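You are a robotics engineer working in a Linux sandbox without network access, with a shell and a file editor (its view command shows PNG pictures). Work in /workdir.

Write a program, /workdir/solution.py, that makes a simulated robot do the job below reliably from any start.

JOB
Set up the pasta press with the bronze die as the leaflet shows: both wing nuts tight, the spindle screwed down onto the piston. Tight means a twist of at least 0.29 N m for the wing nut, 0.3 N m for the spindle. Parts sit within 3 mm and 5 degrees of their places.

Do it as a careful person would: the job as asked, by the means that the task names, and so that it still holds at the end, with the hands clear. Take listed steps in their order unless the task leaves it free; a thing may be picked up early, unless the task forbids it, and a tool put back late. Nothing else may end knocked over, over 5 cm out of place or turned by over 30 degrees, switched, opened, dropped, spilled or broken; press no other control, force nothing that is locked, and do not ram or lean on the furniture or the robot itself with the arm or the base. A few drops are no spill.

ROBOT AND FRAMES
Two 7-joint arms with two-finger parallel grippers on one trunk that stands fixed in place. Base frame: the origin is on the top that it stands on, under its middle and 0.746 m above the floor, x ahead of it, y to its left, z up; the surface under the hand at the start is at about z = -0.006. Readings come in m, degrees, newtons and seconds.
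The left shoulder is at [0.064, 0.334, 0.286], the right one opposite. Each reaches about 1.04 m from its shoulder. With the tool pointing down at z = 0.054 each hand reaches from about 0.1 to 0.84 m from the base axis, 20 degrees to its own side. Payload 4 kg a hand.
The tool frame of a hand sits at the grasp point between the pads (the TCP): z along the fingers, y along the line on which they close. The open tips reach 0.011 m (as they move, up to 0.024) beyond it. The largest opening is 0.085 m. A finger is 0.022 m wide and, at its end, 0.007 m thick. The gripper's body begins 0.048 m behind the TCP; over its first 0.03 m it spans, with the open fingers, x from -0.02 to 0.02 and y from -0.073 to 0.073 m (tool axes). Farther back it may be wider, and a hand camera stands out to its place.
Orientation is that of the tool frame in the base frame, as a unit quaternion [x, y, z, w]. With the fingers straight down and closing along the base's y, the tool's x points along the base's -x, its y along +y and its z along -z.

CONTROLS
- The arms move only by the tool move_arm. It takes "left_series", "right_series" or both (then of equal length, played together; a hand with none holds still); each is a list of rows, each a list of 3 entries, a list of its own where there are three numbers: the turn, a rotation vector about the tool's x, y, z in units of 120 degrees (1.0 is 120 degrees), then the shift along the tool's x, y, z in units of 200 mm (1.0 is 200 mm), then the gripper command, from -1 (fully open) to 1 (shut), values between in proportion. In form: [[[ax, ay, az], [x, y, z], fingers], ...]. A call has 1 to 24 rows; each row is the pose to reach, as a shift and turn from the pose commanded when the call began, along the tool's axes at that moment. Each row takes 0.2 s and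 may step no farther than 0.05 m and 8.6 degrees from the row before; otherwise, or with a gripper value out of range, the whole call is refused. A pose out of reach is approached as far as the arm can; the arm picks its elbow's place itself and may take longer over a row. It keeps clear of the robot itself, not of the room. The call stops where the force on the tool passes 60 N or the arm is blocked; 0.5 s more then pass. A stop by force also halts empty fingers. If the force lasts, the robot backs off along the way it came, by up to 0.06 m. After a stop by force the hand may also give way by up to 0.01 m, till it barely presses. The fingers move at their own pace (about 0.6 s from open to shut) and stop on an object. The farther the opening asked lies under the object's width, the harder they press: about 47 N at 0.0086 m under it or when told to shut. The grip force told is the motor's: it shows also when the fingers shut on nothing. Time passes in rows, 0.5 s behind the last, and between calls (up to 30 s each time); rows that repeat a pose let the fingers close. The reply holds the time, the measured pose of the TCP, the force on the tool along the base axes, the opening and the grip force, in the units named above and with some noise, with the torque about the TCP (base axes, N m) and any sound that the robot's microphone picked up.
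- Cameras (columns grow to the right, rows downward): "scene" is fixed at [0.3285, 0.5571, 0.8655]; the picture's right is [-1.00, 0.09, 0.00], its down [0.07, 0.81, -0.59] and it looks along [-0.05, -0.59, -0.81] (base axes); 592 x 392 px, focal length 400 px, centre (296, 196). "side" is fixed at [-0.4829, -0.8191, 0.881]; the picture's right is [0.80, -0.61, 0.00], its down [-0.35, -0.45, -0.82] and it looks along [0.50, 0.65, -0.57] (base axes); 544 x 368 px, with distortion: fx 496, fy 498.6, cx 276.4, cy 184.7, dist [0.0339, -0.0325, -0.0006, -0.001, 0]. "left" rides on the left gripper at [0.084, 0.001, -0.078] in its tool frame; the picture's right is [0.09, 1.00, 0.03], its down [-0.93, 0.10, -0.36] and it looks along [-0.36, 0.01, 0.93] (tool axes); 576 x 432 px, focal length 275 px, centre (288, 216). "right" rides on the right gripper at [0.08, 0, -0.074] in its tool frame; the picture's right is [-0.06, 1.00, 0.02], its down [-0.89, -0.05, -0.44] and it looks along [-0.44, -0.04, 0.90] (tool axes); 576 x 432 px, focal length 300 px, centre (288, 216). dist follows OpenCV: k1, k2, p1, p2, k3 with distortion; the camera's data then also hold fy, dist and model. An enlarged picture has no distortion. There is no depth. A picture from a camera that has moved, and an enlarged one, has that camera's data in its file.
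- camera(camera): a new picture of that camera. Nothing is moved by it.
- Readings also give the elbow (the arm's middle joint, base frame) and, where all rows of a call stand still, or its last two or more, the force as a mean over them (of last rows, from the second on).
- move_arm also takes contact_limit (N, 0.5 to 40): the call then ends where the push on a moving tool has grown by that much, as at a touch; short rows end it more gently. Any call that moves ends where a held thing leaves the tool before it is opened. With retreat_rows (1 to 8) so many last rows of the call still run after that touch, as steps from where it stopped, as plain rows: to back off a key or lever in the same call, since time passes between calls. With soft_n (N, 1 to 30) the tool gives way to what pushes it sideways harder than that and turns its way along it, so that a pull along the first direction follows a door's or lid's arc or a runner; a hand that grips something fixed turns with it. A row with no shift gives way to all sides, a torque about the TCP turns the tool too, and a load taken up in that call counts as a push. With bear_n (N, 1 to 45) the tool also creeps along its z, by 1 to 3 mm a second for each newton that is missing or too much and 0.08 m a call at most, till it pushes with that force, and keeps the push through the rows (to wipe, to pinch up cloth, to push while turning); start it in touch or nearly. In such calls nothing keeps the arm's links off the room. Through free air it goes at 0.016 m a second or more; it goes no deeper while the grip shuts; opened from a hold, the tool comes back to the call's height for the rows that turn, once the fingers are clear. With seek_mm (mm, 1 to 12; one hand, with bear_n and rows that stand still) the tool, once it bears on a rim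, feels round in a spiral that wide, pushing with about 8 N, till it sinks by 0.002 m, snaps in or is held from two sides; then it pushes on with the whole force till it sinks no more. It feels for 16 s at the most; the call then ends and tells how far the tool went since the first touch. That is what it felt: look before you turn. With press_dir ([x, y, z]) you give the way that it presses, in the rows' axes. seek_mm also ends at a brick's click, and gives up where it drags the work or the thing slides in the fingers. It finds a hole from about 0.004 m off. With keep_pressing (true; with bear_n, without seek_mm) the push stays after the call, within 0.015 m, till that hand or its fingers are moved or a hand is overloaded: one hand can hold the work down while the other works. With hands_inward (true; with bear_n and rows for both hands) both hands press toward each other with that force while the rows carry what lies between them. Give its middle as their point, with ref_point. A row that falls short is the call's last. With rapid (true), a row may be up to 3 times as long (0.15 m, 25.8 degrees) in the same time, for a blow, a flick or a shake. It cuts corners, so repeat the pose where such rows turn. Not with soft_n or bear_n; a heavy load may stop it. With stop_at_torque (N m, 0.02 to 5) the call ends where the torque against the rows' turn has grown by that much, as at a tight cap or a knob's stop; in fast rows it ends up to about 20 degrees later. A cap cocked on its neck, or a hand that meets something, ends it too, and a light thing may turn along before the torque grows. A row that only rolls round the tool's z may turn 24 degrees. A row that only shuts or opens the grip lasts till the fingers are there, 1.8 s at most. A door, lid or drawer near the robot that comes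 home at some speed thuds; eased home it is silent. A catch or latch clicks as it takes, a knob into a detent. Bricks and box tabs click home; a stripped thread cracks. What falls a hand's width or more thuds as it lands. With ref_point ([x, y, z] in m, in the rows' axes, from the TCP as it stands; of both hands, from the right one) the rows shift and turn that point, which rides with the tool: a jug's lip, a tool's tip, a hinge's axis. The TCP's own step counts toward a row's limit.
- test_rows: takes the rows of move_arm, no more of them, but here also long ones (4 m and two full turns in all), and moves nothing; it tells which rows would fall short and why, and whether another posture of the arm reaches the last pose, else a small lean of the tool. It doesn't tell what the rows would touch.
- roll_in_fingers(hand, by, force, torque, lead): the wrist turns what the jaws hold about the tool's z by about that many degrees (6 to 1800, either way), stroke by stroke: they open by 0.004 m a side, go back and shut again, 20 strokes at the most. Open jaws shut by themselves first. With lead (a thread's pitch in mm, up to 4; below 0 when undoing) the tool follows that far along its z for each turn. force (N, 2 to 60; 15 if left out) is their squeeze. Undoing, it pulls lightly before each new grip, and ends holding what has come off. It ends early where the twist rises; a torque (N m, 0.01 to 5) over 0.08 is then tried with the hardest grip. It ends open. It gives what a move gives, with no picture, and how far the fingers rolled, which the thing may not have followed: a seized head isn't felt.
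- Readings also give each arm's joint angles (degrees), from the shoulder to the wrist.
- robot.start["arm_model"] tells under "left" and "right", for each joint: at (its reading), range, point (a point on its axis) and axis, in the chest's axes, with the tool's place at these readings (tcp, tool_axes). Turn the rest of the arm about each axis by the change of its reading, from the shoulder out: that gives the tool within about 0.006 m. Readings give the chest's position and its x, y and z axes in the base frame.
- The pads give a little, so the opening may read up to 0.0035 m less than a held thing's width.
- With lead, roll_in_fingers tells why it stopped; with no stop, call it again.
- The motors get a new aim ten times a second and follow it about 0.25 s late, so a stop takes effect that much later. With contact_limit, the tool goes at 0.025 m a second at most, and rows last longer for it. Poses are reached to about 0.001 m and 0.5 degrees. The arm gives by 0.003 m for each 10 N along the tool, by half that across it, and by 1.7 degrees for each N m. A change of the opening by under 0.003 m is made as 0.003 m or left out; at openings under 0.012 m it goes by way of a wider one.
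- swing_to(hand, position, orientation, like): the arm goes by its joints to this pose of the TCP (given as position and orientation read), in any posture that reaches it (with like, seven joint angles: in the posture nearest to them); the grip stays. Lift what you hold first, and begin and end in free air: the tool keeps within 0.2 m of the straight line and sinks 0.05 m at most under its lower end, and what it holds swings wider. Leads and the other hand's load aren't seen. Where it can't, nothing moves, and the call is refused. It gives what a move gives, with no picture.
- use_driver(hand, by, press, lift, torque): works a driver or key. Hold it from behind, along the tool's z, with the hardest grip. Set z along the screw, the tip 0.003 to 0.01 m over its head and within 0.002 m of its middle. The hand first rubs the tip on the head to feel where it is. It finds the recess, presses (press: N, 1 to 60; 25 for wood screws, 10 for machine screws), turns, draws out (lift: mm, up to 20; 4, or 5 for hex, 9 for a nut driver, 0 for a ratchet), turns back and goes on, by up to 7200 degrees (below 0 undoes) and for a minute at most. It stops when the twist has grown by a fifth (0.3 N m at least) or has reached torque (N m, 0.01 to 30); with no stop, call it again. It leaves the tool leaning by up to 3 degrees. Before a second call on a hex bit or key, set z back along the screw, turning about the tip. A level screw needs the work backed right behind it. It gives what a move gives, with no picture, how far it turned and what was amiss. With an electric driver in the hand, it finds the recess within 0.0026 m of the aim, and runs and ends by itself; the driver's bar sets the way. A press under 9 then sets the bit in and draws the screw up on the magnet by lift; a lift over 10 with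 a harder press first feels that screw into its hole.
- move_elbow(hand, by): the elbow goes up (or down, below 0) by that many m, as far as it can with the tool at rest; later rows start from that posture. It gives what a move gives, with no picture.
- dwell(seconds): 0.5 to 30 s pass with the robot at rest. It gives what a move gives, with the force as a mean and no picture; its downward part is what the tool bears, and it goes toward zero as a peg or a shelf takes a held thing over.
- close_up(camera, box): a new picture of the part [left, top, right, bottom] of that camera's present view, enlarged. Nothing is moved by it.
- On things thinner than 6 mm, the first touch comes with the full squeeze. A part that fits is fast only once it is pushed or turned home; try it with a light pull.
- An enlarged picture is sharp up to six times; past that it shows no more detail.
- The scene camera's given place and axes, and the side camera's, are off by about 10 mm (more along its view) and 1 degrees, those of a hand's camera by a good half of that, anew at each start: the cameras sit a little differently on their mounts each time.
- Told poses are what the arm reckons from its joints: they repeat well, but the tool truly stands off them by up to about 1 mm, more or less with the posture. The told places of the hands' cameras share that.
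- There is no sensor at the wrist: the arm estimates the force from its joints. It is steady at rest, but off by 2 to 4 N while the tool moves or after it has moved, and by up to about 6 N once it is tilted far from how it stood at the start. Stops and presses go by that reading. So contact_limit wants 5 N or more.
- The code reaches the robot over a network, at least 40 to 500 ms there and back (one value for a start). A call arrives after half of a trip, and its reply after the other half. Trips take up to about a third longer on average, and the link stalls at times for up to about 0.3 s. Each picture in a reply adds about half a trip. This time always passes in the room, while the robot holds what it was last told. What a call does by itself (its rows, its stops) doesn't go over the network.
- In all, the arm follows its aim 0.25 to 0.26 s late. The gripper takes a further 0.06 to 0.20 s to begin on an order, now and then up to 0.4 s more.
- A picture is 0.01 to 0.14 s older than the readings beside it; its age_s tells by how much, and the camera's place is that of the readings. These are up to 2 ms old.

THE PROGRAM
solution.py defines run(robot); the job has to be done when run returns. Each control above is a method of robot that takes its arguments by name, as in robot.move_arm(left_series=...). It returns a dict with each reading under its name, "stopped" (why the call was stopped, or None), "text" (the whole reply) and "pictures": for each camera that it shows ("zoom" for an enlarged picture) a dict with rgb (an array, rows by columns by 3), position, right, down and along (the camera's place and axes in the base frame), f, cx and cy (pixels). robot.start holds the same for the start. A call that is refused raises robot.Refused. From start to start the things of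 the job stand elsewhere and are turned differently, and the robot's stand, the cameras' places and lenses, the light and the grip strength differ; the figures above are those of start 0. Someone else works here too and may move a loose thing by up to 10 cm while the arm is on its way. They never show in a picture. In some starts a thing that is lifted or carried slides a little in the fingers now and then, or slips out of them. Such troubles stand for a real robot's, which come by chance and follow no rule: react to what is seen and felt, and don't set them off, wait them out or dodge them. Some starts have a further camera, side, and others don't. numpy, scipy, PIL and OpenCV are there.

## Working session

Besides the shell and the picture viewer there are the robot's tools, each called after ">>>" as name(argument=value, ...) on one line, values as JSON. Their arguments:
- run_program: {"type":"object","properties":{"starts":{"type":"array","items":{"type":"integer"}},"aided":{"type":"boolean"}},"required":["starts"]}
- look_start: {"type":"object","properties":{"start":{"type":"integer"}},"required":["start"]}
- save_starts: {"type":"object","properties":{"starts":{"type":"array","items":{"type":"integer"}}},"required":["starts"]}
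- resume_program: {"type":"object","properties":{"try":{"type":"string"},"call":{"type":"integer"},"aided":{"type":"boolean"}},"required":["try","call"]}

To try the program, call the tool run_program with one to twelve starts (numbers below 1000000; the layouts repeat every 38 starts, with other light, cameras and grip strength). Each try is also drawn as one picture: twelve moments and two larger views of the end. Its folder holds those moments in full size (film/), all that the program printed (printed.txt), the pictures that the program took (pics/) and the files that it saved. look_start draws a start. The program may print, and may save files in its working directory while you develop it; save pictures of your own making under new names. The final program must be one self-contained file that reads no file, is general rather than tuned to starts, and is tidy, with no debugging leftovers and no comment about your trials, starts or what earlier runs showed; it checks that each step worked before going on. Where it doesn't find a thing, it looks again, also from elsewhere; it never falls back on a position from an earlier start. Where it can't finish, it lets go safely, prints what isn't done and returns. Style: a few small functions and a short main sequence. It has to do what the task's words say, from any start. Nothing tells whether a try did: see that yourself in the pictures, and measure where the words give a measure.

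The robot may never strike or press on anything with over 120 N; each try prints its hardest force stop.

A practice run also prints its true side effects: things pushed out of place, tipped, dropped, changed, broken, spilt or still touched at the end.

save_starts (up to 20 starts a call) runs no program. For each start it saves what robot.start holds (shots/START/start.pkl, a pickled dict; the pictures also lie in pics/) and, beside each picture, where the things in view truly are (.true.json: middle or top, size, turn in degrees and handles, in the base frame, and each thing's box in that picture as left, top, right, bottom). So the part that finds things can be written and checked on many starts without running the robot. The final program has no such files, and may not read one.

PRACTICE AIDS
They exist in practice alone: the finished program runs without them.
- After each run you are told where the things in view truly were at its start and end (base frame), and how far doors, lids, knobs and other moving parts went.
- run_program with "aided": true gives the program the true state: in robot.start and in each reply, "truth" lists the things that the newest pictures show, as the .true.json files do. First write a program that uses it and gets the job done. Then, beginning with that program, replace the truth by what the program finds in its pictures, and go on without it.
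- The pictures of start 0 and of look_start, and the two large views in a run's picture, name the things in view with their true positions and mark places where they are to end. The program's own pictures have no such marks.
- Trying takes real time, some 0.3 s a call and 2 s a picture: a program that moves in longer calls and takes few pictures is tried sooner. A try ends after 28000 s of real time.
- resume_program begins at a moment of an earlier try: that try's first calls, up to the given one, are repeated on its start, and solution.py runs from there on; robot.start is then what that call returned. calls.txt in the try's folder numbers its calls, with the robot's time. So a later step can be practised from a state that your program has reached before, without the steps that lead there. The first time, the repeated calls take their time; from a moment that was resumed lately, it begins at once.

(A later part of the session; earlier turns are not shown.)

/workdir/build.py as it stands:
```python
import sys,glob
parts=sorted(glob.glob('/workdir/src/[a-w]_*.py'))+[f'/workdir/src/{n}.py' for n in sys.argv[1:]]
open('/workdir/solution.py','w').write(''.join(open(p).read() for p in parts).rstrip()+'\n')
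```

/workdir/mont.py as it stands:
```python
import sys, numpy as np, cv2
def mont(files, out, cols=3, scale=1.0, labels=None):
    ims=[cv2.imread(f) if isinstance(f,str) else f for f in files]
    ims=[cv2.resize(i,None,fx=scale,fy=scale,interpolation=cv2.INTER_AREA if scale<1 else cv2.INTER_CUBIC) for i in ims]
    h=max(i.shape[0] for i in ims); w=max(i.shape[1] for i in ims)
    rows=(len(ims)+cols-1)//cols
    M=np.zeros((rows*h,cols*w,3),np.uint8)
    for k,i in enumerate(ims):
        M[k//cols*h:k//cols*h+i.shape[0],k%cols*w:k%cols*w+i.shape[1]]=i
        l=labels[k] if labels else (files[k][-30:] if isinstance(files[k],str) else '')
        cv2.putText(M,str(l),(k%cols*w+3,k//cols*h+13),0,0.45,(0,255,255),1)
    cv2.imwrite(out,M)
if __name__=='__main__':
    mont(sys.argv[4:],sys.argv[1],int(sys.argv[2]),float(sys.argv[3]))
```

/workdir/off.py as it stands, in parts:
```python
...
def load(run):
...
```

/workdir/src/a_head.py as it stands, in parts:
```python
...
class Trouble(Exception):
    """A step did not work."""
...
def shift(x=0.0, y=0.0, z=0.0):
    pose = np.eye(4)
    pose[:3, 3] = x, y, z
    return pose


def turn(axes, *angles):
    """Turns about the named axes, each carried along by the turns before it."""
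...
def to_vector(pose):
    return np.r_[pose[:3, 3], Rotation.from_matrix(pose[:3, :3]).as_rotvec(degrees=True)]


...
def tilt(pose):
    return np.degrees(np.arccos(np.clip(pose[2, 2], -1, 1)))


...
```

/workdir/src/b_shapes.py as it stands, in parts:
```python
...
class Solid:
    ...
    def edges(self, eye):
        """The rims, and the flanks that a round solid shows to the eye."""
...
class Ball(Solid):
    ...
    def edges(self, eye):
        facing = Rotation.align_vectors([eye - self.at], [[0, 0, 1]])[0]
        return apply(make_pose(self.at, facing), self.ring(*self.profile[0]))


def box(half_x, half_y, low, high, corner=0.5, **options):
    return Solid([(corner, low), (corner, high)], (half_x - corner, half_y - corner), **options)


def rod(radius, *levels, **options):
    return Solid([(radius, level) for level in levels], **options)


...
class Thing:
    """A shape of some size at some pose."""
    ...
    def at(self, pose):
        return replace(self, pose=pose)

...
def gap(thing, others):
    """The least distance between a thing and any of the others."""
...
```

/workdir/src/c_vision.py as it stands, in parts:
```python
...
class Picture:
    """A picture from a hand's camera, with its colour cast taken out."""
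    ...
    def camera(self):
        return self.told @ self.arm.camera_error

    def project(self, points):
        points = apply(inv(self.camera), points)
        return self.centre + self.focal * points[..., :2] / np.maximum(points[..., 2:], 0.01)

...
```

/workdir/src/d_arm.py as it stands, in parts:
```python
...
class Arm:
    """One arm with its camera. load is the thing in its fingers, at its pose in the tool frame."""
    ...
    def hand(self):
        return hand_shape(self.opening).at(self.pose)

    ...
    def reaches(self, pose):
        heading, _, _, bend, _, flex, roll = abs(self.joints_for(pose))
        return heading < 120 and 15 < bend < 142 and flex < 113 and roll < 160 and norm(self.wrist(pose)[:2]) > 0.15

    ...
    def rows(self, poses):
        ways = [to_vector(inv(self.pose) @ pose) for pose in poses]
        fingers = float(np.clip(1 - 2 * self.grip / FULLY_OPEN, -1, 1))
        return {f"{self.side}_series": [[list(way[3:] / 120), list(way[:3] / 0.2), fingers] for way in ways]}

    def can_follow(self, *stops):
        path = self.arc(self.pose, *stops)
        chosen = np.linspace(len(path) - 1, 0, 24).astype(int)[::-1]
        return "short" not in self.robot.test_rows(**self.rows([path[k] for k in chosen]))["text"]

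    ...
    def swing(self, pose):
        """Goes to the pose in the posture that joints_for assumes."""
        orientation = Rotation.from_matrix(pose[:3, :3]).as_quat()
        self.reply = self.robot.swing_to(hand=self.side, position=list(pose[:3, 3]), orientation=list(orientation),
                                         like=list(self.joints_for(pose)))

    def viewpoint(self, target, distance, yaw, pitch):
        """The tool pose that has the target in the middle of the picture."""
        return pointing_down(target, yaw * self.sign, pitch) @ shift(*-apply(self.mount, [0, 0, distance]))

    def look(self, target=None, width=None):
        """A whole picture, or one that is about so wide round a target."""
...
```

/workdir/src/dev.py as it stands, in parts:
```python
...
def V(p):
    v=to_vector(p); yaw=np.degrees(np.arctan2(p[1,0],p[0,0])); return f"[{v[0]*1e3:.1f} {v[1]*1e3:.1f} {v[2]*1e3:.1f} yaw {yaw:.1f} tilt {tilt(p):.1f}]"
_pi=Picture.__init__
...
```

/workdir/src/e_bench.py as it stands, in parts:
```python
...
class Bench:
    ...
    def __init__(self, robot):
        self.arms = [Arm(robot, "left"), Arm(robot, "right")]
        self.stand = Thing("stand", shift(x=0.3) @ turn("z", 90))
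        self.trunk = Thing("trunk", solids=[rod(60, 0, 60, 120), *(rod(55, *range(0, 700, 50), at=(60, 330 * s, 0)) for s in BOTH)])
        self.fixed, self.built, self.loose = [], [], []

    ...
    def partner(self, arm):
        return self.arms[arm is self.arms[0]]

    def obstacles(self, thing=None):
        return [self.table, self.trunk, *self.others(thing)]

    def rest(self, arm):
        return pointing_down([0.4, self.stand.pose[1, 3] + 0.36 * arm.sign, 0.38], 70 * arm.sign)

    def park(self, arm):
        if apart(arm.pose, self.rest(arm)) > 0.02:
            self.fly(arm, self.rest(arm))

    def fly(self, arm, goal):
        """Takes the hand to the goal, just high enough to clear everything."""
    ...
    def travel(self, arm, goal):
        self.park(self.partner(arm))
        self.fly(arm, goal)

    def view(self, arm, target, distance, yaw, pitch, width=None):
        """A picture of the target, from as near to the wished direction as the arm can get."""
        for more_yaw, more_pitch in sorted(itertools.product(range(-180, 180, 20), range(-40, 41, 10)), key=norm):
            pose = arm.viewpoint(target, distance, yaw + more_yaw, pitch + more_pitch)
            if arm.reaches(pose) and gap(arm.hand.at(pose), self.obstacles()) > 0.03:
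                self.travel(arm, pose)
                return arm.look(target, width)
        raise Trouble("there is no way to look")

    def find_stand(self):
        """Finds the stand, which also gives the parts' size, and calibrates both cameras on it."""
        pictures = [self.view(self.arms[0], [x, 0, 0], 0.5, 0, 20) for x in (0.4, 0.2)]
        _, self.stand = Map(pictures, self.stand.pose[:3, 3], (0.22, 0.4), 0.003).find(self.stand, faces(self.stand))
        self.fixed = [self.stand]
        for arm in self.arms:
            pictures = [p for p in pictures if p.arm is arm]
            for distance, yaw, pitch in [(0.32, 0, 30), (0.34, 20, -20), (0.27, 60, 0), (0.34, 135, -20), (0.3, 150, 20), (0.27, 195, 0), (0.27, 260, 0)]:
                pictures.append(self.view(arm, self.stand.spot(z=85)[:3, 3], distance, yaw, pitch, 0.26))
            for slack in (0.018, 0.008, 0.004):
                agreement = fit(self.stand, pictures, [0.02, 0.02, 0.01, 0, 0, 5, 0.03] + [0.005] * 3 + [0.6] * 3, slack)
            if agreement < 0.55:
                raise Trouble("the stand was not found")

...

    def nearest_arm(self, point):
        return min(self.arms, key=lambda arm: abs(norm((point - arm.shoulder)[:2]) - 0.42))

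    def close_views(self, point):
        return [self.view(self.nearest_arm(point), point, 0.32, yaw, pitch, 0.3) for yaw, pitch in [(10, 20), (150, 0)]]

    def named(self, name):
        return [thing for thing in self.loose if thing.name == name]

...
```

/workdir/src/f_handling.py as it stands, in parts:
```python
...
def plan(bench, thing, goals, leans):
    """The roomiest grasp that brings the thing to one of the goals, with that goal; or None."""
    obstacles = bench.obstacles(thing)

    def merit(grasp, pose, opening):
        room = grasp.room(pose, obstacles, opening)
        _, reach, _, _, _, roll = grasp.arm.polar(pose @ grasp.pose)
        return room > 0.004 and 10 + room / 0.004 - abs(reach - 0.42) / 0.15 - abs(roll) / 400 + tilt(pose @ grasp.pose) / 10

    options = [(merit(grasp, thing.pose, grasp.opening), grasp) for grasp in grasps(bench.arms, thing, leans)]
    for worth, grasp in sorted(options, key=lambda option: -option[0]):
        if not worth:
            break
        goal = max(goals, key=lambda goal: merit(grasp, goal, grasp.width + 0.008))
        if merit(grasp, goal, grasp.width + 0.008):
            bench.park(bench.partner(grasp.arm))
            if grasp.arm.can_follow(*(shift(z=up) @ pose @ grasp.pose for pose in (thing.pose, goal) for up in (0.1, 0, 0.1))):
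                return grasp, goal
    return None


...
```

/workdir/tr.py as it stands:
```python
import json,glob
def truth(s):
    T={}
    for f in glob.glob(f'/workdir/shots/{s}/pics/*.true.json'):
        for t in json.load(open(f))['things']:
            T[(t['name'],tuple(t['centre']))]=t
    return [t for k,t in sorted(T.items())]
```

View /workdir/runs/009_start0/film.png

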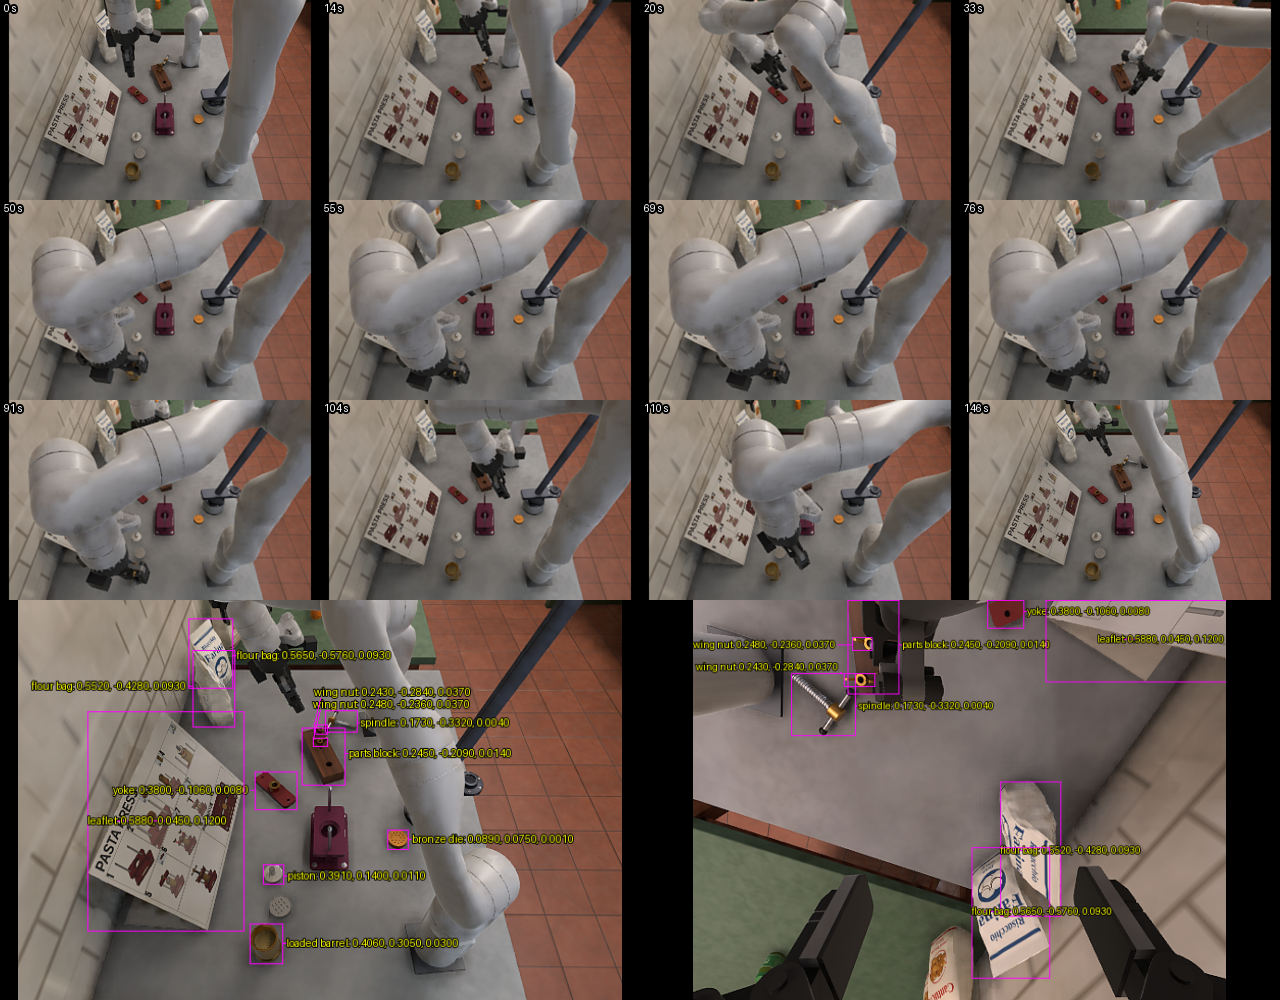

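```bash
cd /workdir && python3 - <<'EOF'
p='src/e_bench.py'; s=open(p).read()
a=s.index('    def view('); b=s.index('    def find_stand')
s=s[:a]+'''    def view(self, arms, target, distance, yaw, pitch, width=None):
        """A picture of the target, from as near to the wished direction as one of the arms can get."""
        changes = sorted(itertools.product(range(-180, 180, 20), range(-30, 31, 10)), key=norm)
        for arm, (more_yaw, more_pitch) in itertools.product(arms, changes):
            pose = arm.viewpoint(target, distance, yaw + more_yaw, pitch + more_pitch)
            if arm.reaches(pose) and gap(arm.hand.at(pose), self.obstacles()) > 0.03 and self.can_follow(arm, pose):
                self.travel(arm, pose)
                return arm.look(target, width)
        raise Trouble("there is no way to look")

'''+s[b:]
s=s.replace('''    def view(''','''    def can_follow(self, arm, *stops):
        self.park(self.partner(arm))
        return arm.can_follow(*stops)

    def view(''')
s=s.replace('self.view(self.arms[0], [x','self.view(self.arms, [x').replace('self.view(arm, ','self.view([arm], ')
a=s.index('    def nearest_arm'); b=s.index('    def named')
s=s[:a]+'''    def close_views(self, point):
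        arms = sorted(self.arms, key=lambda arm: abs(norm((point - arm.shoulder)[:2]) - 0.35))
        return [self.view(arms, point, 0.32, yaw, pitch, 0.3) for yaw, pitch in [(10, 30), (150, 10)]]

'''+s[b:]
s=s.replace('[0.4, self.stand.pose[1, 3] + 0.36 * arm.sign, 0.38], 70 * arm.sign','[0.38, self.stand.pose[1, 3] + 0.46 * arm.sign, 0.38], 90 * arm.sign')
s=s.replace('shift(x=0.3) @ turn("z", 90)','shift(0.3, -0.1) @ turn("z", 90)')
s=s.replace('(0.22, 0.4), 0.003','(0.22, 0.45), 0.003')
open(p,'w').write(s)
p='src/f_handling.py'; s=open(p).read()
s=s.replace('''            bench.park(bench.partner(grasp.arm))
            if grasp.arm.can_follow(*''','''            if bench.can_follow(grasp.arm, *''')
open(p,'w').write(s)
EOF
python3 build.py x_first dev
```

```text
(no output)
```

>>> run_program(starts=[0])

```text
start 0: the program ran to its end; ended at 169 s after 120 calls; force stops 0; side effects: none; picture: runs/010_start0/film.png
truly, at the start (base frame, m): bronze die middle [0.089, 0.075, 0.001], turned 174.0 degrees; loaded barrel middle [0.406, 0.305, 0.03], turned 147.0 degrees; piston middle [0.391, 0.14, 0.011], turned 81.0 degrees; yoke middle [0.38, -0.106, 0.008], turned -52.0 degrees; wing nut middle [0.248, -0.236, 0.037], turned -178.0 degrees; wing nut middle [0.243, -0.284, 0.037], turned 12.0 degrees; spindle middle [0.173, -0.332, 0.004], turned 64.0 degrees; flour bag middle [0.552, -0.428, 0.093]; leaflet middle [0.588, 0.045, 0.12], turned -100.0 degrees; flour bag middle [0.565, -0.576, 0.093]; parts block middle [0.245, -0.209, 0.014], turned -75.0 degrees; steel ribbon die middle [0.377, 0.222, 0.001], turned -55.0 degrees
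truly, at the end (base frame, m): bronze die middle [0.089, 0.075, 0.001], turned 174.0 degrees; loaded barrel middle [0.406, 0.305, 0.03], turned 147.0 degrees; piston middle [0.391, 0.14, 0.011], turned 81.0 degrees; yoke middle [0.38, -0.106, 0.008], turned -52.0 degrees; wing nut middle [0.248, -0.236, 0.037], turned -178.0 degrees; wing nut middle [0.243, -0.284, 0.037], turned 12.0 degrees; spindle middle [0.173, -0.332, 0.004], turned 64.0 degrees; parts block middle [0.245, -0.209, 0.014], turned -75.0 degrees; flour bag middle [0.552, -0.428, 0.093]; leaflet middle [0.588, 0.045, 0.12], turned -100.0 degrees
```

```bash
cd /workdir && cut -c1-260 $(ls -d runs/* | tail -1)/printed.txt | tail -n +22
```

```text
    right hand would fall short: row 17, 18, 19, 20, 21, 22, 23, 24 (row 17: joint 7 at its end (1 is at the shoulder); short by 0.008 m and 164.0 degrees; no clear posture reaches the last pose from here; it does with the tool turned by [6.0, 14.0, 1.0] degre
    right hand would fall short: row 19, 20, 21, 22, 23, 24 (row 19: the arm would meet the robot's body; short by 0.003 m and 119.0 degrees; no clear posture reaches the last pose from here; it does with the tool turned by [-14.0, 5.0, -1.0] degrees about the
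    right hand would fall short: row 15, 16, 17, 18, 19, 20, 21, 22, 23, 24 (row 15: the arm would meet the robot's body; short by 0.003 m and 108.0 degrees; another posture of the arm reaches the last pose)
    right hand would fall short: row 20, 21, 22, 23, 24 (row 20: joint 6, 7 at its end (1 is at the shoulder); short by 0.003 m and 84.0 degrees; another posture of the arm reaches the last pose)
    right hand would fall short: row 15, 16, 17, 18, 19, 20, 21, 22, 23 (row 15: the arm would meet the robot's body; short by 0.004 m and 103.0 degrees; another posture of the arm reaches the last pose)
    right hand would fall short: row 20, 21, 22, 23, 24 (row 20: the arm would meet the robot's body; short by 0.002 m and 101.0 degrees; another posture of the arm reaches the last pose)
    right hand would fall short: row 21, 22, 23, 24 (row 21: joint 6, 7 at its end (1 is at the shoulder); short by 0.003 m and 66.0 degrees; another posture of the arm reaches the last pose)
    right hand would fall short: row 15, 16, 17, 18, 19, 20, 21, 22 (row 15: joint 7 at its end (1 is at the shoulder); short by 0.007 m and 163.0 degrees; another posture of the arm reaches the last pose)
    right hand would fall short: row 20, 21, 22, 23, 24 (row 20: the arm would meet the robot's body; short by 0.003 m and 114.0 degrees; another posture of the arm reaches the last pose)
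    right hand would fall short: row 21, 22, 23, 24 (row 21: joint 6, 7 at its end (1 is at the shoulder); short by 0.003 m and 59.0 degrees; another posture of the arm reaches the last pose)
    right hand would fall short: row 15, 16, 17, 18, 19, 20, 21, 22 (row 15: the arm would meet the robot's body; short by 0.004 m and 91.0 degrees; another posture of the arm reaches the last pose)
    right hand would fall short: row 20, 21, 22, 23, 24 (row 20: the arm would meet the robot's body; short by 0.003 m and 129.0 degrees; another posture of the arm reaches the last pose)
    right hand would fall short: row 21, 22, 23, 24 (row 21: joint 6, 7 at its end (1 is at the shoulder); short by 0.003 m and 61.0 degrees; another posture of the arm reaches the last pose)
    right hand would fall short: row 23, 24 (row 23: joint 6, 7 at its end (1 is at the shoulder); short by 0.002 m and 77.0 degrees; another posture of the arm reaches the last pose)
    right hand would fall short: row 23, 24 (row 23: the arm would meet the robot's body; short by 0.002 m and 95.0 degrees; another posture of the arm reaches the last pose)
    right hand would fall short: row 23, 24 (row 23: joint 6, 7 at its end (1 is at the shoulder); short by 0.003 m and 60.0 degrees; another posture of the arm reaches the last pose)
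    right hand would fall short: row 15, 16, 17, 18, 19, 20 (row 15: the arm would meet the robot's body; short by 0.003 m and 80.0 degrees; another posture of the arm reaches the last pose)
    right hand would fall short: row 23, 24 (row 23: the arm would meet the robot's body; short by 0.002 m and 112.0 degrees; another posture of the arm reaches the last pose)
    right hand would fall short: row 23, 24 (row 23: joint 6, 7 at its end (1 is at the shoulder); short by 0.002 m and 42.0 degrees; another posture of the arm reaches the last pose)
    right hand would fall short: row 23, 24 (row 23: the arm would meet the robot's body; short by 0.003 m and 126.0 degrees; another posture of the arm reaches the last pose)
    right hand would fall short: row 23, 24 (row 23: joint 6, 7 at its end (1 is at the shoulder); short by 0.001 m and 25.0 degrees; another posture of the arm reaches the last pose)
   find leaflet 0.35 [501.0 47.3 -6.3 yaw -10.0 tilt 0.0] 5.7s
   find leaflet 0.42 [499.0 55.3 -6.3 yaw -10.0 tilt 0.0] 2.1s
   find leaflet 0.45 [499.0 61.3 -6.3 yaw -10.0 tilt 0.0] 1.9s
   find leaflet 0.43 [495.0 63.3 -6.3 yaw -8.0 tilt 0.0] 1.9s
   find leaflet 0.33 [499.0 65.3 -6.3 yaw -10.0 tilt 0.0] 0.9s
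   find leaflet 0.29 [499.0 65.3 -6.3 yaw -10.0 tilt 0.0] 0.6s
   find leaflet 0.29 [495.0 41.3 -6.3 yaw -10.0 tilt 0.0] 1.2s
   find leaflet 0.28 [495.0 35.3 -6.3 yaw -10.0 tilt 0.0] 0.5s
   find block 0.90 [245.0 -208.7 -6.3 yaw 104.0 tilt 0.0] 0.4s
   find barrel 0.66 [405.0 305.3 -6.3 yaw 0.0 tilt 0.0] 0.5s
   find yoke 0.72 [379.0 -104.7 -6.3 yaw 128.0 tilt 0.0] 0.3s
   find bronze die 0.93 [87.0 75.3 -6.3 yaw 0.0 tilt 0.0] 0.2s
   find spindle 0.45 [133.4 -314.8 0.8 yaw 66.0 tilt 85.5] 1.8s
   find piston 0.67 [391.0 141.3 -6.3 yaw 0.0 tilt 0.0] 0.3s
   find steel die 0.67 [375.0 221.3 -6.3 yaw 0.0 tilt 0.0] 0.1s
   find wing nut 0.57 [248.0 -236.7 26.2 yaw 0.0 tilt 0.0] 0.2s
   fit#6 wing nut p[24, 25] q=0.67 [247.8 -236.4 26.3 yaw 2.6 tilt 0.0] moved [-0.2  0.3  0.1] s=0.955
   find wing nut 0.50 [242.0 -284.7 26.2 yaw 12.0 tilt 0.0] 0.1s
   fit#7 wing nut p[24, 25] q=0.61 [242.2 -284.2 26.6 yaw 11.3 tilt 0.0] moved [0.2 0.5 0.4] s=0.955
> plan c120 t168 r175  bronze die[87.0 75.3 -6.3 yaw 0.0 tilt 0.0]  
CRASH Traceback (most recent call last):
  File "solution.py", line 945, in run
    try: _run(SPY)
         ~~~~^^^^^
  File "solution.py", line 879, in run
    move=plan(bench,thing,goals,[0])
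  File "solution.py", line 935, in g
    print(f"> {name} c{SPY.n} t{SPY.t:.0f} r{time.time()-T0:.0f}",sh(a)); r=f(*a,**k)
                                                                            ~^^^^^^^^
  File "solution.py", line 784, in plan
    for worth, grasp in sorted(options, key=lambda option: -option[0]):
                        ~~~~~~^^^^^^^^^^^^^^^^^^^^^^^^^^^^^^^^^^^^^^^^
  File "solution.py", line 784, in <lambda>
    for worth, grasp in sorted(options, key=lambda option: -option[0]):
                                                           ^^^^^^^^^^
TypeError: The numpy boolean negative, the `-` operator, is not supported, use the `~` operator or the logical_not function instead.

END c120 t168 r176
                                                                                                                                                                                                                                                                    
```

```bash
cd /workdir && cut -c1-200 runs/010_start0/printed.txt | head -24; awk '{print $4}' runs/010_start0/calls.txt | uniq -c | tr '\n' ' '; python3 - <<'EOF'
import pickle
D=pickle.load(open('/workdir/runs/010_start0/log.pkl','rb'))
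for k,d in enumerate(D['pics']): print(k,d['side'],d['reply'][d['side']+'_joint angles'],d['reply'][d['side']+'_position'])
EOF
```

```text
   find stand 0.48 [251.0 53.0 0.0 yaw 84.0 tilt 0.0] 0.4s
   fit#0 stand p[0, 1, 2, 3, 4, 5, 6, 7, 8] q=0.74 [253.3 61.6 -5.6 yaw 84.2 tilt 0.0] moved [ 2.3  8.6 -5.6] s=0.951
   fit#1 stand p[0, 1, 2, 3, 4, 5, 6, 7, 8] q=0.74 [253.3 61.6 -5.7 yaw 84.2 tilt 0.0] moved [ 0.   0.  -0.1] s=0.951
   fit#2 stand p[0, 1, 2, 3, 4, 5, 6, 7, 8] q=0.74 [253.3 61.6 -5.7 yaw 84.2 tilt 0.0] moved [0. 0. 0.] s=0.951
   fit#3 stand p[9, 10, 11, 12, 13, 14, 15] q=0.76 [253.0 61.3 -6.3 yaw 84.1 tilt 0.0] moved [-0.3 -0.4 -0.6] s=0.955
   fit#4 stand p[9, 10, 11, 12, 13, 14, 15] q=0.76 [253.0 61.3 -6.3 yaw 84.1 tilt 0.0] moved [-0. -0. -0.] s=0.955
   fit#5 stand p[9, 10, 11, 12, 13, 14, 15] q=0.76 [253.0 61.3 -6.3 yaw 84.1 tilt 0.0] moved [ 0.  0. -0.] s=0.955
    right hand would fall short: row 18, 19, 20, 21, 22, 23, 24 (row 18: the arm would meet the robot's body; short by 0.003 m and 89.0 degrees; another posture of the arm reaches the last pose)
    right hand would fall short: row 17, 18, 19, 20, 21, 22, 23, 24 (row 17: the arm would meet the robot's body; short by 0.004 m and 104.0 degrees; another posture of the arm reaches the last pose)
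    right hand would fall short: row 18, 19, 20, 21, 22, 23, 24 (row 18: joint 6, 7 at its end (1 is at the shoulder); short by 0.003 m and 81.0 degrees; another posture of the arm reaches the last po
    right hand would fall short: row 17, 18, 19, 20, 21, 22, 23, 24 (row 17: the arm would meet the robot's body; short by 0.003 m and 91.0 degrees; another posture of the arm reaches the last pose)
    right hand would fall short: row 17, 18, 19, 20, 21, 22, 23, 24 (row 17: the arm would meet the robot's body; short by 0.005 m and 106.0 degrees; another posture of the arm reaches the last pose)
    right hand would fall short: row 19, 20, 21, 22, 23, 24 (row 19: the arm would meet the robot's body; short by 0.001 m and 87.0 degrees; another posture of the arm reaches the last pose)
    right hand would fall short: row 17, 18, 19, 20, 21, 22, 23, 24 (row 17: the arm would meet the robot's body; short by 0.003 m and 91.0 degrees; another posture of the arm reaches the last pose)
    right hand would fall short: row 16, 17, 18, 19, 20, 21, 22, 23, 24 (row 16: the arm would meet the robot's body; short by 0.002 m and 104.0 degrees; another posture of the arm reaches the last po
    right hand would fall short: row 19, 20, 21, 22, 23, 24 (row 19: the arm would meet the robot's body; short by 0.002 m and 99.0 degrees; another posture of the arm reaches the last pose)
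    right hand would fall short: row 19, 20, 21, 22, 23, 24 (row 19: joint 6, 7 at its end (1 is at the shoulder); short by 0.003 m and 77.0 degrees; another posture of the arm reaches the last pose)
    right hand would fall short: row 17, 18, 19, 20, 21, 22, 23, 24 (row 17: the arm would meet the robot's body; short by 0.004 m and 87.0 degrees; another posture of the arm reaches the last pose)
    right hand would fall short: row 19, 20, 21, 22, 23, 24 (row 19: the arm would meet the robot's body; short by 0.002 m and 106.0 degrees; another posture of the arm reaches the last pose)
    right hand would fall short: row 19, 20, 21, 22, 23, 24 (row 19: joint 6, 7 at its end (1 is at the shoulder); short by 0.003 m and 76.0 degrees; another posture of the arm reaches the last pose)
    right hand would fall short: row 17, 18, 19, 20, 21, 22, 23, 24 (row 17: the arm would meet the robot's body; short by 0.006 m and 113.0 degrees; no clear posture reaches the last pose from here; 
    right hand would fall short: row 17, 18, 19, 20, 21, 22, 23, 24 (row 17: joint 7 at its end (1 is at the shoulder); short by 0.008 m and 164.0 degrees; no clear posture reaches the last pose from 
    right hand would fall short: row 19, 20, 21, 22, 23, 24 (row 19: the arm would meet the robot's body; short by 0.003 m and 119.0 degrees; no clear posture reaches the last pose from here; it does 
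    right hand would fall short: row 15, 16, 17, 18, 19, 20, 21, 22, 23, 24 (row 15: the arm would meet the robot's body; short by 0.003 m and 108.0 degrees; another posture of the arm reaches the las
      2 swing_to       1 test_rows       1 move_arm       1 camera       1 test_rows       1 move_arm       1 camera       1 move_arm       1 test_rows       1 move_arm       1 close_up       1 test_rows       1 move_arm       1 close_up       1 test_rows       1 move_arm       1 close_up       1 test_rows       1 move_arm       1 close_up       1 test_rows       1 move_arm       1 close_up       1 test_rows       1 move_arm       1 close_up       1 test_rows       1 move_arm       1 close_up       1 move_arm       1 test_rows       1 move_arm       1 close_up       1 test_rows       1 move_arm       1 close_up       1 test_rows       1 move_arm       1 close_up       1 test_rows       1 move_arm       1 close_up       1 test_rows       1 move_arm       1 close_up       1 test_rows       1 move_arm       1 close_up       1 test_rows       1 move_arm       1 close_up      36 test_rows       2 move_arm       1 camera       1 test_rows       1 move_arm       1 camera       1 test_rows       1 move_arm       1 camera       1 test_rows       1 move_arm       1 camera       1 move_arm       1 test_rows       1 move_arm       1 camera       1 test_rows       1 move_arm       1 camera       1 test_rows       1 move_arm       1 camera       1 test_rows       1 move_arm       1 camera       1 move_arm       1 test_rows       1 move_arm       1 close_up       1 test_rows       1 move_arm       1 close_up 0 left [32.8, 27.8, -19.1, 55.6, 1.0, 104.8, 129.8] [0.3716, -0.0072, 0.3985]
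1 left [34.8, 18.6, -21.6, 72.2, -10.1, 100.9, 122.7] [0.24, -0.0064, 0.397]
2 left [23.1, 31.6, -17.5, 76.0, -9.6, 97.3, 141.1] [0.333, 0.0486, 0.291]
3 left [74.7, 10.4, -21.3, 101.6, 22.1, 78.6, 57.6] [0.1414, 0.0062, 0.2953]
4 left [50.3, 8.7, -7.5, 106.7, 1.3, 64.7, 61.4] [0.2478, 0.0398, 0.2582]
5 left [55.6, 36.0, 9.5, 61.6, -6.0, 102.9, -2.2] [0.338, -0.0287, 0.2949]
6 left [79.4, -11.7, 6.2, 125.0, 18.2, 52.7, -52.2] [0.2137, 0.08, 0.2823]
7 left [67.1, 7.3, 16.1, 108.5, -1.9, 64.5, -65.6] [0.2647, 0.0603, 0.2579]
8 left [71.2, 5.2, 19.0, 111.0, -1.9, 64.2, -131.5] [0.2487, 0.0686, 0.2576]
9 right [27.5, 43.6, -39.6, 61.5, -0.4, 97.5, 118.0] [0.3035, 0.075, 0.291]
10 right [79.5, 29.3, -23.9, 81.2, 28.6, 83.5, 52.0] [0.1222, 0.1238, 0.2669]
11 right [54.6, 26.6, -18.8, 85.8, 8.8, 69.5, 45.5] [0.2431, 0.102, 0.2419]
12 right [56.9, 40.8, -0.8, 51.1, -1.7, 97.6, -12.7] [0.3402, 0.1295, 0.2887]
13 right [78.1, 6.6, 5.4, 108.9, 16.5, 50.8, -51.5] [0.2455, 0.0422, 0.2769]
14 right [67.0, 20.9, 12.2, 93.3, -4.5, 66.5, -68.9] [0.2898, 0.0412, 0.2421]
15 right [81.4, 16.2, 25.7, 101.3, -7.6, 63.8, -133.3] [0.2492, 0.0198, 0.2419]
16 right [85.6, -21.5, 22.6, 115.0, -7.5, 64.7, 39.2] [0.1568, -0.0649, 0.3722]
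17 right [81.6, 16.9, 46.7, 80.9, -17.7, 95.8, 144.1] [0.2835, -0.0199, 0.3666]
18 right [59.1, 9.5, 61.1, 90.8, -15.7, 97.8, 152.2] [0.3505, -0.2346, 0.3707]
19 right [56.5, -6.0, 63.8, 105.5, -11.0, 102.4, 146.2] [0.2331, -0.2935, 0.3681]
20 left [-20.7, 8.3, -60.1, 97.0, -8.8, 98.7, 139.8] [0.206, 0.1536, 0.364]
21 left [-16.4, 13.8, -57.3, 86.0, 5.1, 94.1, 139.2] [0.3285, 0.1554, 0.3729]
22 left [-48.1, -2.9, -36.7, 97.6, -3.7, 89.2, 161.3] [0.3246, 0.3566, 0.3682]
23 left [-72.1, -8.1, -14.3, 105.1, -9.4, 101.5, 158.2] [0.187, 0.4303, 0.3713]
24 right [41.8, 21.9, 37.6, 105.1, -19.4, 88.2, 173.4] [0.2974, -0.2046, 0.2405]
25 right [63.1, -14.4, 26.1, 130.6, 9.5, 52.5, -12.3] [0.2734, -0.2078, 0.2451]
```

```bash
cd /workdir && python3 - <<'EOF'
import pickle,cv2,numpy as np
from mont import mont
S=pickle.load(open('shots/0/start.pkl','rb')); ims=[]
for c in('scene','side'):
    d=S['pictures'][c]; im=cv2.resize(d['rgb'][...,::-1].copy(),None,fx=1.5,fy=1.5)
    for x,col in((0,(0,255,0)),(-.05,(0,0,255))):
      for z in np.arange(0,.9,.05):
        p=np.array([x,0,z])-d['position']; u=d['cx']+d['f']*(p@d['right'])/(p@d['along']); v=d['cy']+d['f']*(p@d['down'])/(p@d['along'])
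        cv2.circle(im,(int(u*1.5),int(v*1.5)),2,col,-1)
    ims.append(im)
mont(ims,'v/a.png',2,.9)
EOF
```

```text
(no output)
```

View /workdir/v/a.png

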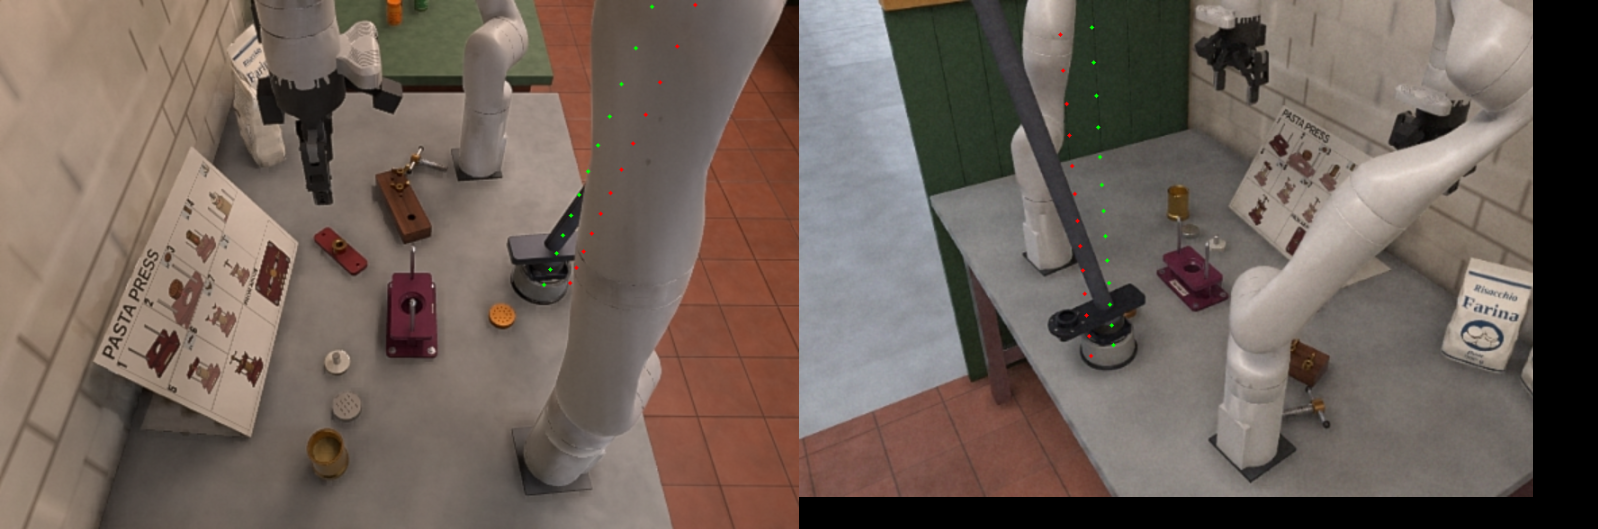

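```bash
cd /workdir && python3 - <<'EOF'
p='src/d_arm.py'; s=open(p).read()
s=s.replace('''        fingers = float(''','''        for before, way in itertools.pairwise(ways):
            if norm(way[3:] - before[3:]) > 180:
                way[3:] *= 1 - 360 / norm(way[3:])
        fingers = float(''')
s=s.replace('roll < 160','roll < 152')
open(p,'w').write(s)
p='src/f_handling.py'; s=open(p).read()
s=s.replace('return room > 0.004 and 10 + room / 0.004 - abs(reach - 0.42) / 0.15 - abs(roll) / 400 + tilt(pose @ grasp.pose) / 10','return (room > 0.004) * (room / 0.004 - abs(reach - 0.42) / 0.15 - abs(roll) / 400 + tilt(pose @ grasp.pose) / 10)')
open(p,'w').write(s)
p='src/e_bench.py'; s=open(p).read()
s=s.replace('''solids=[rod(60, 0, 60, 120), ''','''solids=[rod(57, 0, 50, 100), box(85, 32, 85, 115, 5), ''')
s=s.replace('''            self.fly(arm, self.rest(arm))
''','''            self.fly(arm, self.rest(arm))
            arm.swing(self.rest(arm))
''')
open(p,'w').write(s)
EOF
python3 build.py x_first dev
```

```text
(no output)
```

>>> run_program(starts=[0])

```text
start 0: the program ran to its end; ended at 197 s after 103 calls; force stops 0; side effects: press die is still touched; picture: runs/011_start0/film.png
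truly, at the start (base frame, m): bronze die middle [0.089, 0.075, 0.001], turned 174.0 degrees; loaded barrel middle [0.406, 0.305, 0.03], turned 147.0 degrees; piston middle [0.391, 0.14, 0.011], turned 81.0 degrees; yoke middle [0.38, -0.106, 0.008], turned -52.0 degrees; wing nut middle [0.248, -0.236, 0.037], turned -178.0 degrees; wing nut middle [0.243, -0.284, 0.037], turned 12.0 degrees; spindle middle [0.173, -0.332, 0.004], turned 64.0 degrees; flour bag middle [0.552, -0.428, 0.093]; leaflet middle [0.588, 0.045, 0.12], turned -100.0 degrees; flour bag middle [0.565, -0.576, 0.093]; parts block middle [0.245, -0.209, 0.014], turned -75.0 degrees; steel ribbon die middle [0.377, 0.222, 0.001], turned -55.0 degrees
truly, at the end (base frame, m): bronze die middle [0.48, -0.27, 0.022], turned 55.0 degrees; loaded barrel middle [0.406, 0.305, 0.03], turned 147.0 degrees; piston middle [0.391, 0.14, 0.011], turned 81.0 degrees; yoke middle [0.38, -0.106, 0.008], turned -52.0 degrees; wing nut middle [0.248, -0.236, 0.037], turned -178.0 degrees; wing nut middle [0.243, -0.284, 0.037], turned 12.0 degrees; spindle middle [0.173, -0.332, 0.004], turned 64.0 degrees; flour bag middle [0.552, -0.428, 0.093]; parts block middle [0.245, -0.209, 0.014], turned -75.0 degrees; flour bag middle [0.565, -0.576, 0.093]; leaflet middle [0.588, 0.045, 0.12], turned -100.0 degrees
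```

```bash
cd /workdir && cut -c1-260 $(ls -d runs/* | tail -1)/printed.txt | grep -v 'find \|stand p'
```

```text
   fit#6 wing nut p[24, 25] q=0.66 [247.8 -236.2 26.7 yaw 2.0 tilt 0.0] moved [0.8 0.5 0.3] s=0.955
   fit#7 wing nut p[24, 25] q=0.56 [242.1 -284.1 26.6 yaw 11.2 tilt 0.0] moved [0.1 0.6 0.2] s=0.955
> plan c89 t168 r147  bronze die[87.0 75.3 -6.0 yaw 0.0 tilt 0.0]  
> relay c89 t168 r148  bronze die[87.0 75.3 -6.0 yaw 0.0 tilt 0.0]
> plan c89 t168 r148  bronze die[87.0 75.3 -6.0 yaw 0.0 tilt 0.0]  
< plan grasp right w48 [4.1 2.4 27.1 yaw 30.0 tilt 165.0] [480.0 -270.0 -6.0 yaw -120.0 tilt 0.0]
> pick c90 t168 r155  bronze die[87.0 75.3 -6.0 yaw 0.0 tilt 0.0] grasp right w48 [4.1 2.4 27.1 yaw 30.0 tilt 165.0]
   fit#8 bronze die p[26] q=0.90 [88.5 75.2 -5.8 yaw 0.3 tilt 0.0] moved [ 1.5 -0.1  0.2] s=0.955
   fit#9 bronze die p[26, 27] q=0.87 [88.8 75.2 -5.4 yaw 0.7 tilt 0.0] moved [0.3 0.  0.4] s=0.955
   c95 t182 r {'contact_limit': 12} [92.6 77.3 21.8 yaw 30.3 tilt 165.0] F[0.6, -0.5, 0.9] T[0.13, 0.24, -0.13] w59.9 g0.0  
   c96 t183 r {'contact_limit': 12} [92.8 77.8 22.2 yaw 30.9 tilt 165.1] F[0.8, -0.3, 1.5] T[0.13, 0.31, -0.09] w60.5 g0.1  
   c97 t184 r {'contact_limit': 12} [92.7 77.5 20.8 yaw 30.8 tilt 165.1] F[0.9, 0.1, 0.9] T[0.08, 0.29, -0.04] w59.9 g0.0  
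   c98 t185 r {'contact_limit': 12} [92.9 78.6 22.1 yaw 30.8 tilt 165.1] F[-0.7, -0.9, 1.0] T[0.19, 0.06, -0.04] w60.5 g0.0  
> bring c100 t189 r167   [480.0 -270.0 -6.0 yaw -120.0 tilt 0.0] 
   fit#10 bronze die p[28] q=0.00 [479.9 -269.9 18.6 yaw -119.9 tilt 0.3] moved [0. 0. 0.] s=0.955
CRASH Traceback (most recent call last):
  File "solution.py", line 949, in run
    try: _run(SPY)
         ~~~~^^^^^
  File "solution.py", line 885, in run
    thing=relay(bench,thing); move=plan(bench,thing,goals,[0])
  File "solution.py", line 939, in g
    print(f"> {name} c{SPY.n} t{SPY.t:.0f} r{time.time()-T0:.0f}",sh(a)); r=f(*a,**k)
                                                                            ~^^^^^^^^
  File "solution.py", line 870, in relay
    bring(bench, grasp.arm, goal, 0)
    ~~~~~^^^^^^^^^^^^^^^^^^^^^^^^^^^
  File "solution.py", line 939, in g
    print(f"> {name} c{SPY.n} t{SPY.t:.0f} r{time.time()-T0:.0f}",sh(a)); r=f(*a,**k)
                                                                            ~^^^^^^^^
  File "solution.py", line 838, in bring
    check_load(bench, arm, 0.008)
    ~~~~~~~~~~^^^^^^^^^^^^^^^^^^^
  File "solution.py", line 831, in check_load
    raise Trouble(f"the {thing.name} has slipped")
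<run_path>.Trouble: the bronze die has slipped

END c103 t196 r175
                                                                                                                                                                                                                                                                    
```

```bash
cd /workdir && cat > off.py <<'EOF'
"""offline helpers: load a run's log.pkl as Pictures"""
import glob, pickle, types, time, sys
exec(''.join(open(p).read() for p in sorted(glob.glob('/workdir/src/[a-w]_*.py'))))
from tr import truth
from mont import mont
np.set_printoptions(suppress=True,precision=4,linewidth=200)
def V(p):
    v=to_vector(p); yaw=np.degrees(np.arctan2(p[1,0],p[0,0])); return f"[{v[0]*1e3:.1f} {v[1]*1e3:.1f} {v[2]*1e3:.1f} yaw {yaw:.1f} tilt {tilt(p):.1f}]"
def load(run):
    global D
    D=pickle.load(open(f'/workdir/runs/{run}/log.pkl','rb'))
    robot=types.SimpleNamespace(start=D['start'])
    arms={s:Arm(robot,s) for s in('left','right')}; P=[]
    for d in D['pics']:
        a=arms[d['side']]; a.reply=d['reply']; d['rgb']=cv2.imdecode(d['jpg'],1); a.camera_error=d['err']
        if 'cast' in d: a.cast=d['cast']
        elif abs(d['f']-a.focal)<1: px=d['rgb'].reshape(-1,3)+1.; a.cast=np.median(px/px.mean(1,keepdims=True),0)
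        P.append(Picture(d,a))
    load.fits=D.get('fits'); load.robot=robot; load.D=D
    return arms,P
def draw(pic,things,k=1,others=(),col=(0,255,0)):
    im=cv2.resize((255*np.clip(pic.image[...,::-1]/255.,0,1)**.7).astype(np.uint8),None,fx=k,fy=k,interpolation=cv2.INTER_CUBIC if k>=1 else cv2.INTER_AREA)
    for t in things:
        for u,v in (pic.project(t.edges(pic.camera[:3,3],[pic.hand,*others] if t.name!='hand' else [])[:,0])+.5)*k:
            if 0<=u<im.shape[1] and 0<=v<im.shape[0]: im[int(v),int(u)]=col
    return im
def show(run,ks,cols=3,k=.8):
    arms,P=load(run); ims=[]; L=[]
    for i in ks:
        f=load.fits[i]; ims.append(draw(P[f['pics'][-1]],[Thing(*f['out'])],k,[Thing(*o) for o in f['others']])); L.append(f"#{i} {f['q']:.2f}")
    mont(ims,'v/a.png',cols,1,L)
if __name__=='__main__':
    show(sys.argv[1],[int(x) for x in sys.argv[2:]],*((2,1.2) if len(sys.argv)<5 else (3,.8) if len(sys.argv)<12 else (4,.6)))
EOF
python3 off.py 011_start0 8 9 10
```

```text
(no output)
```

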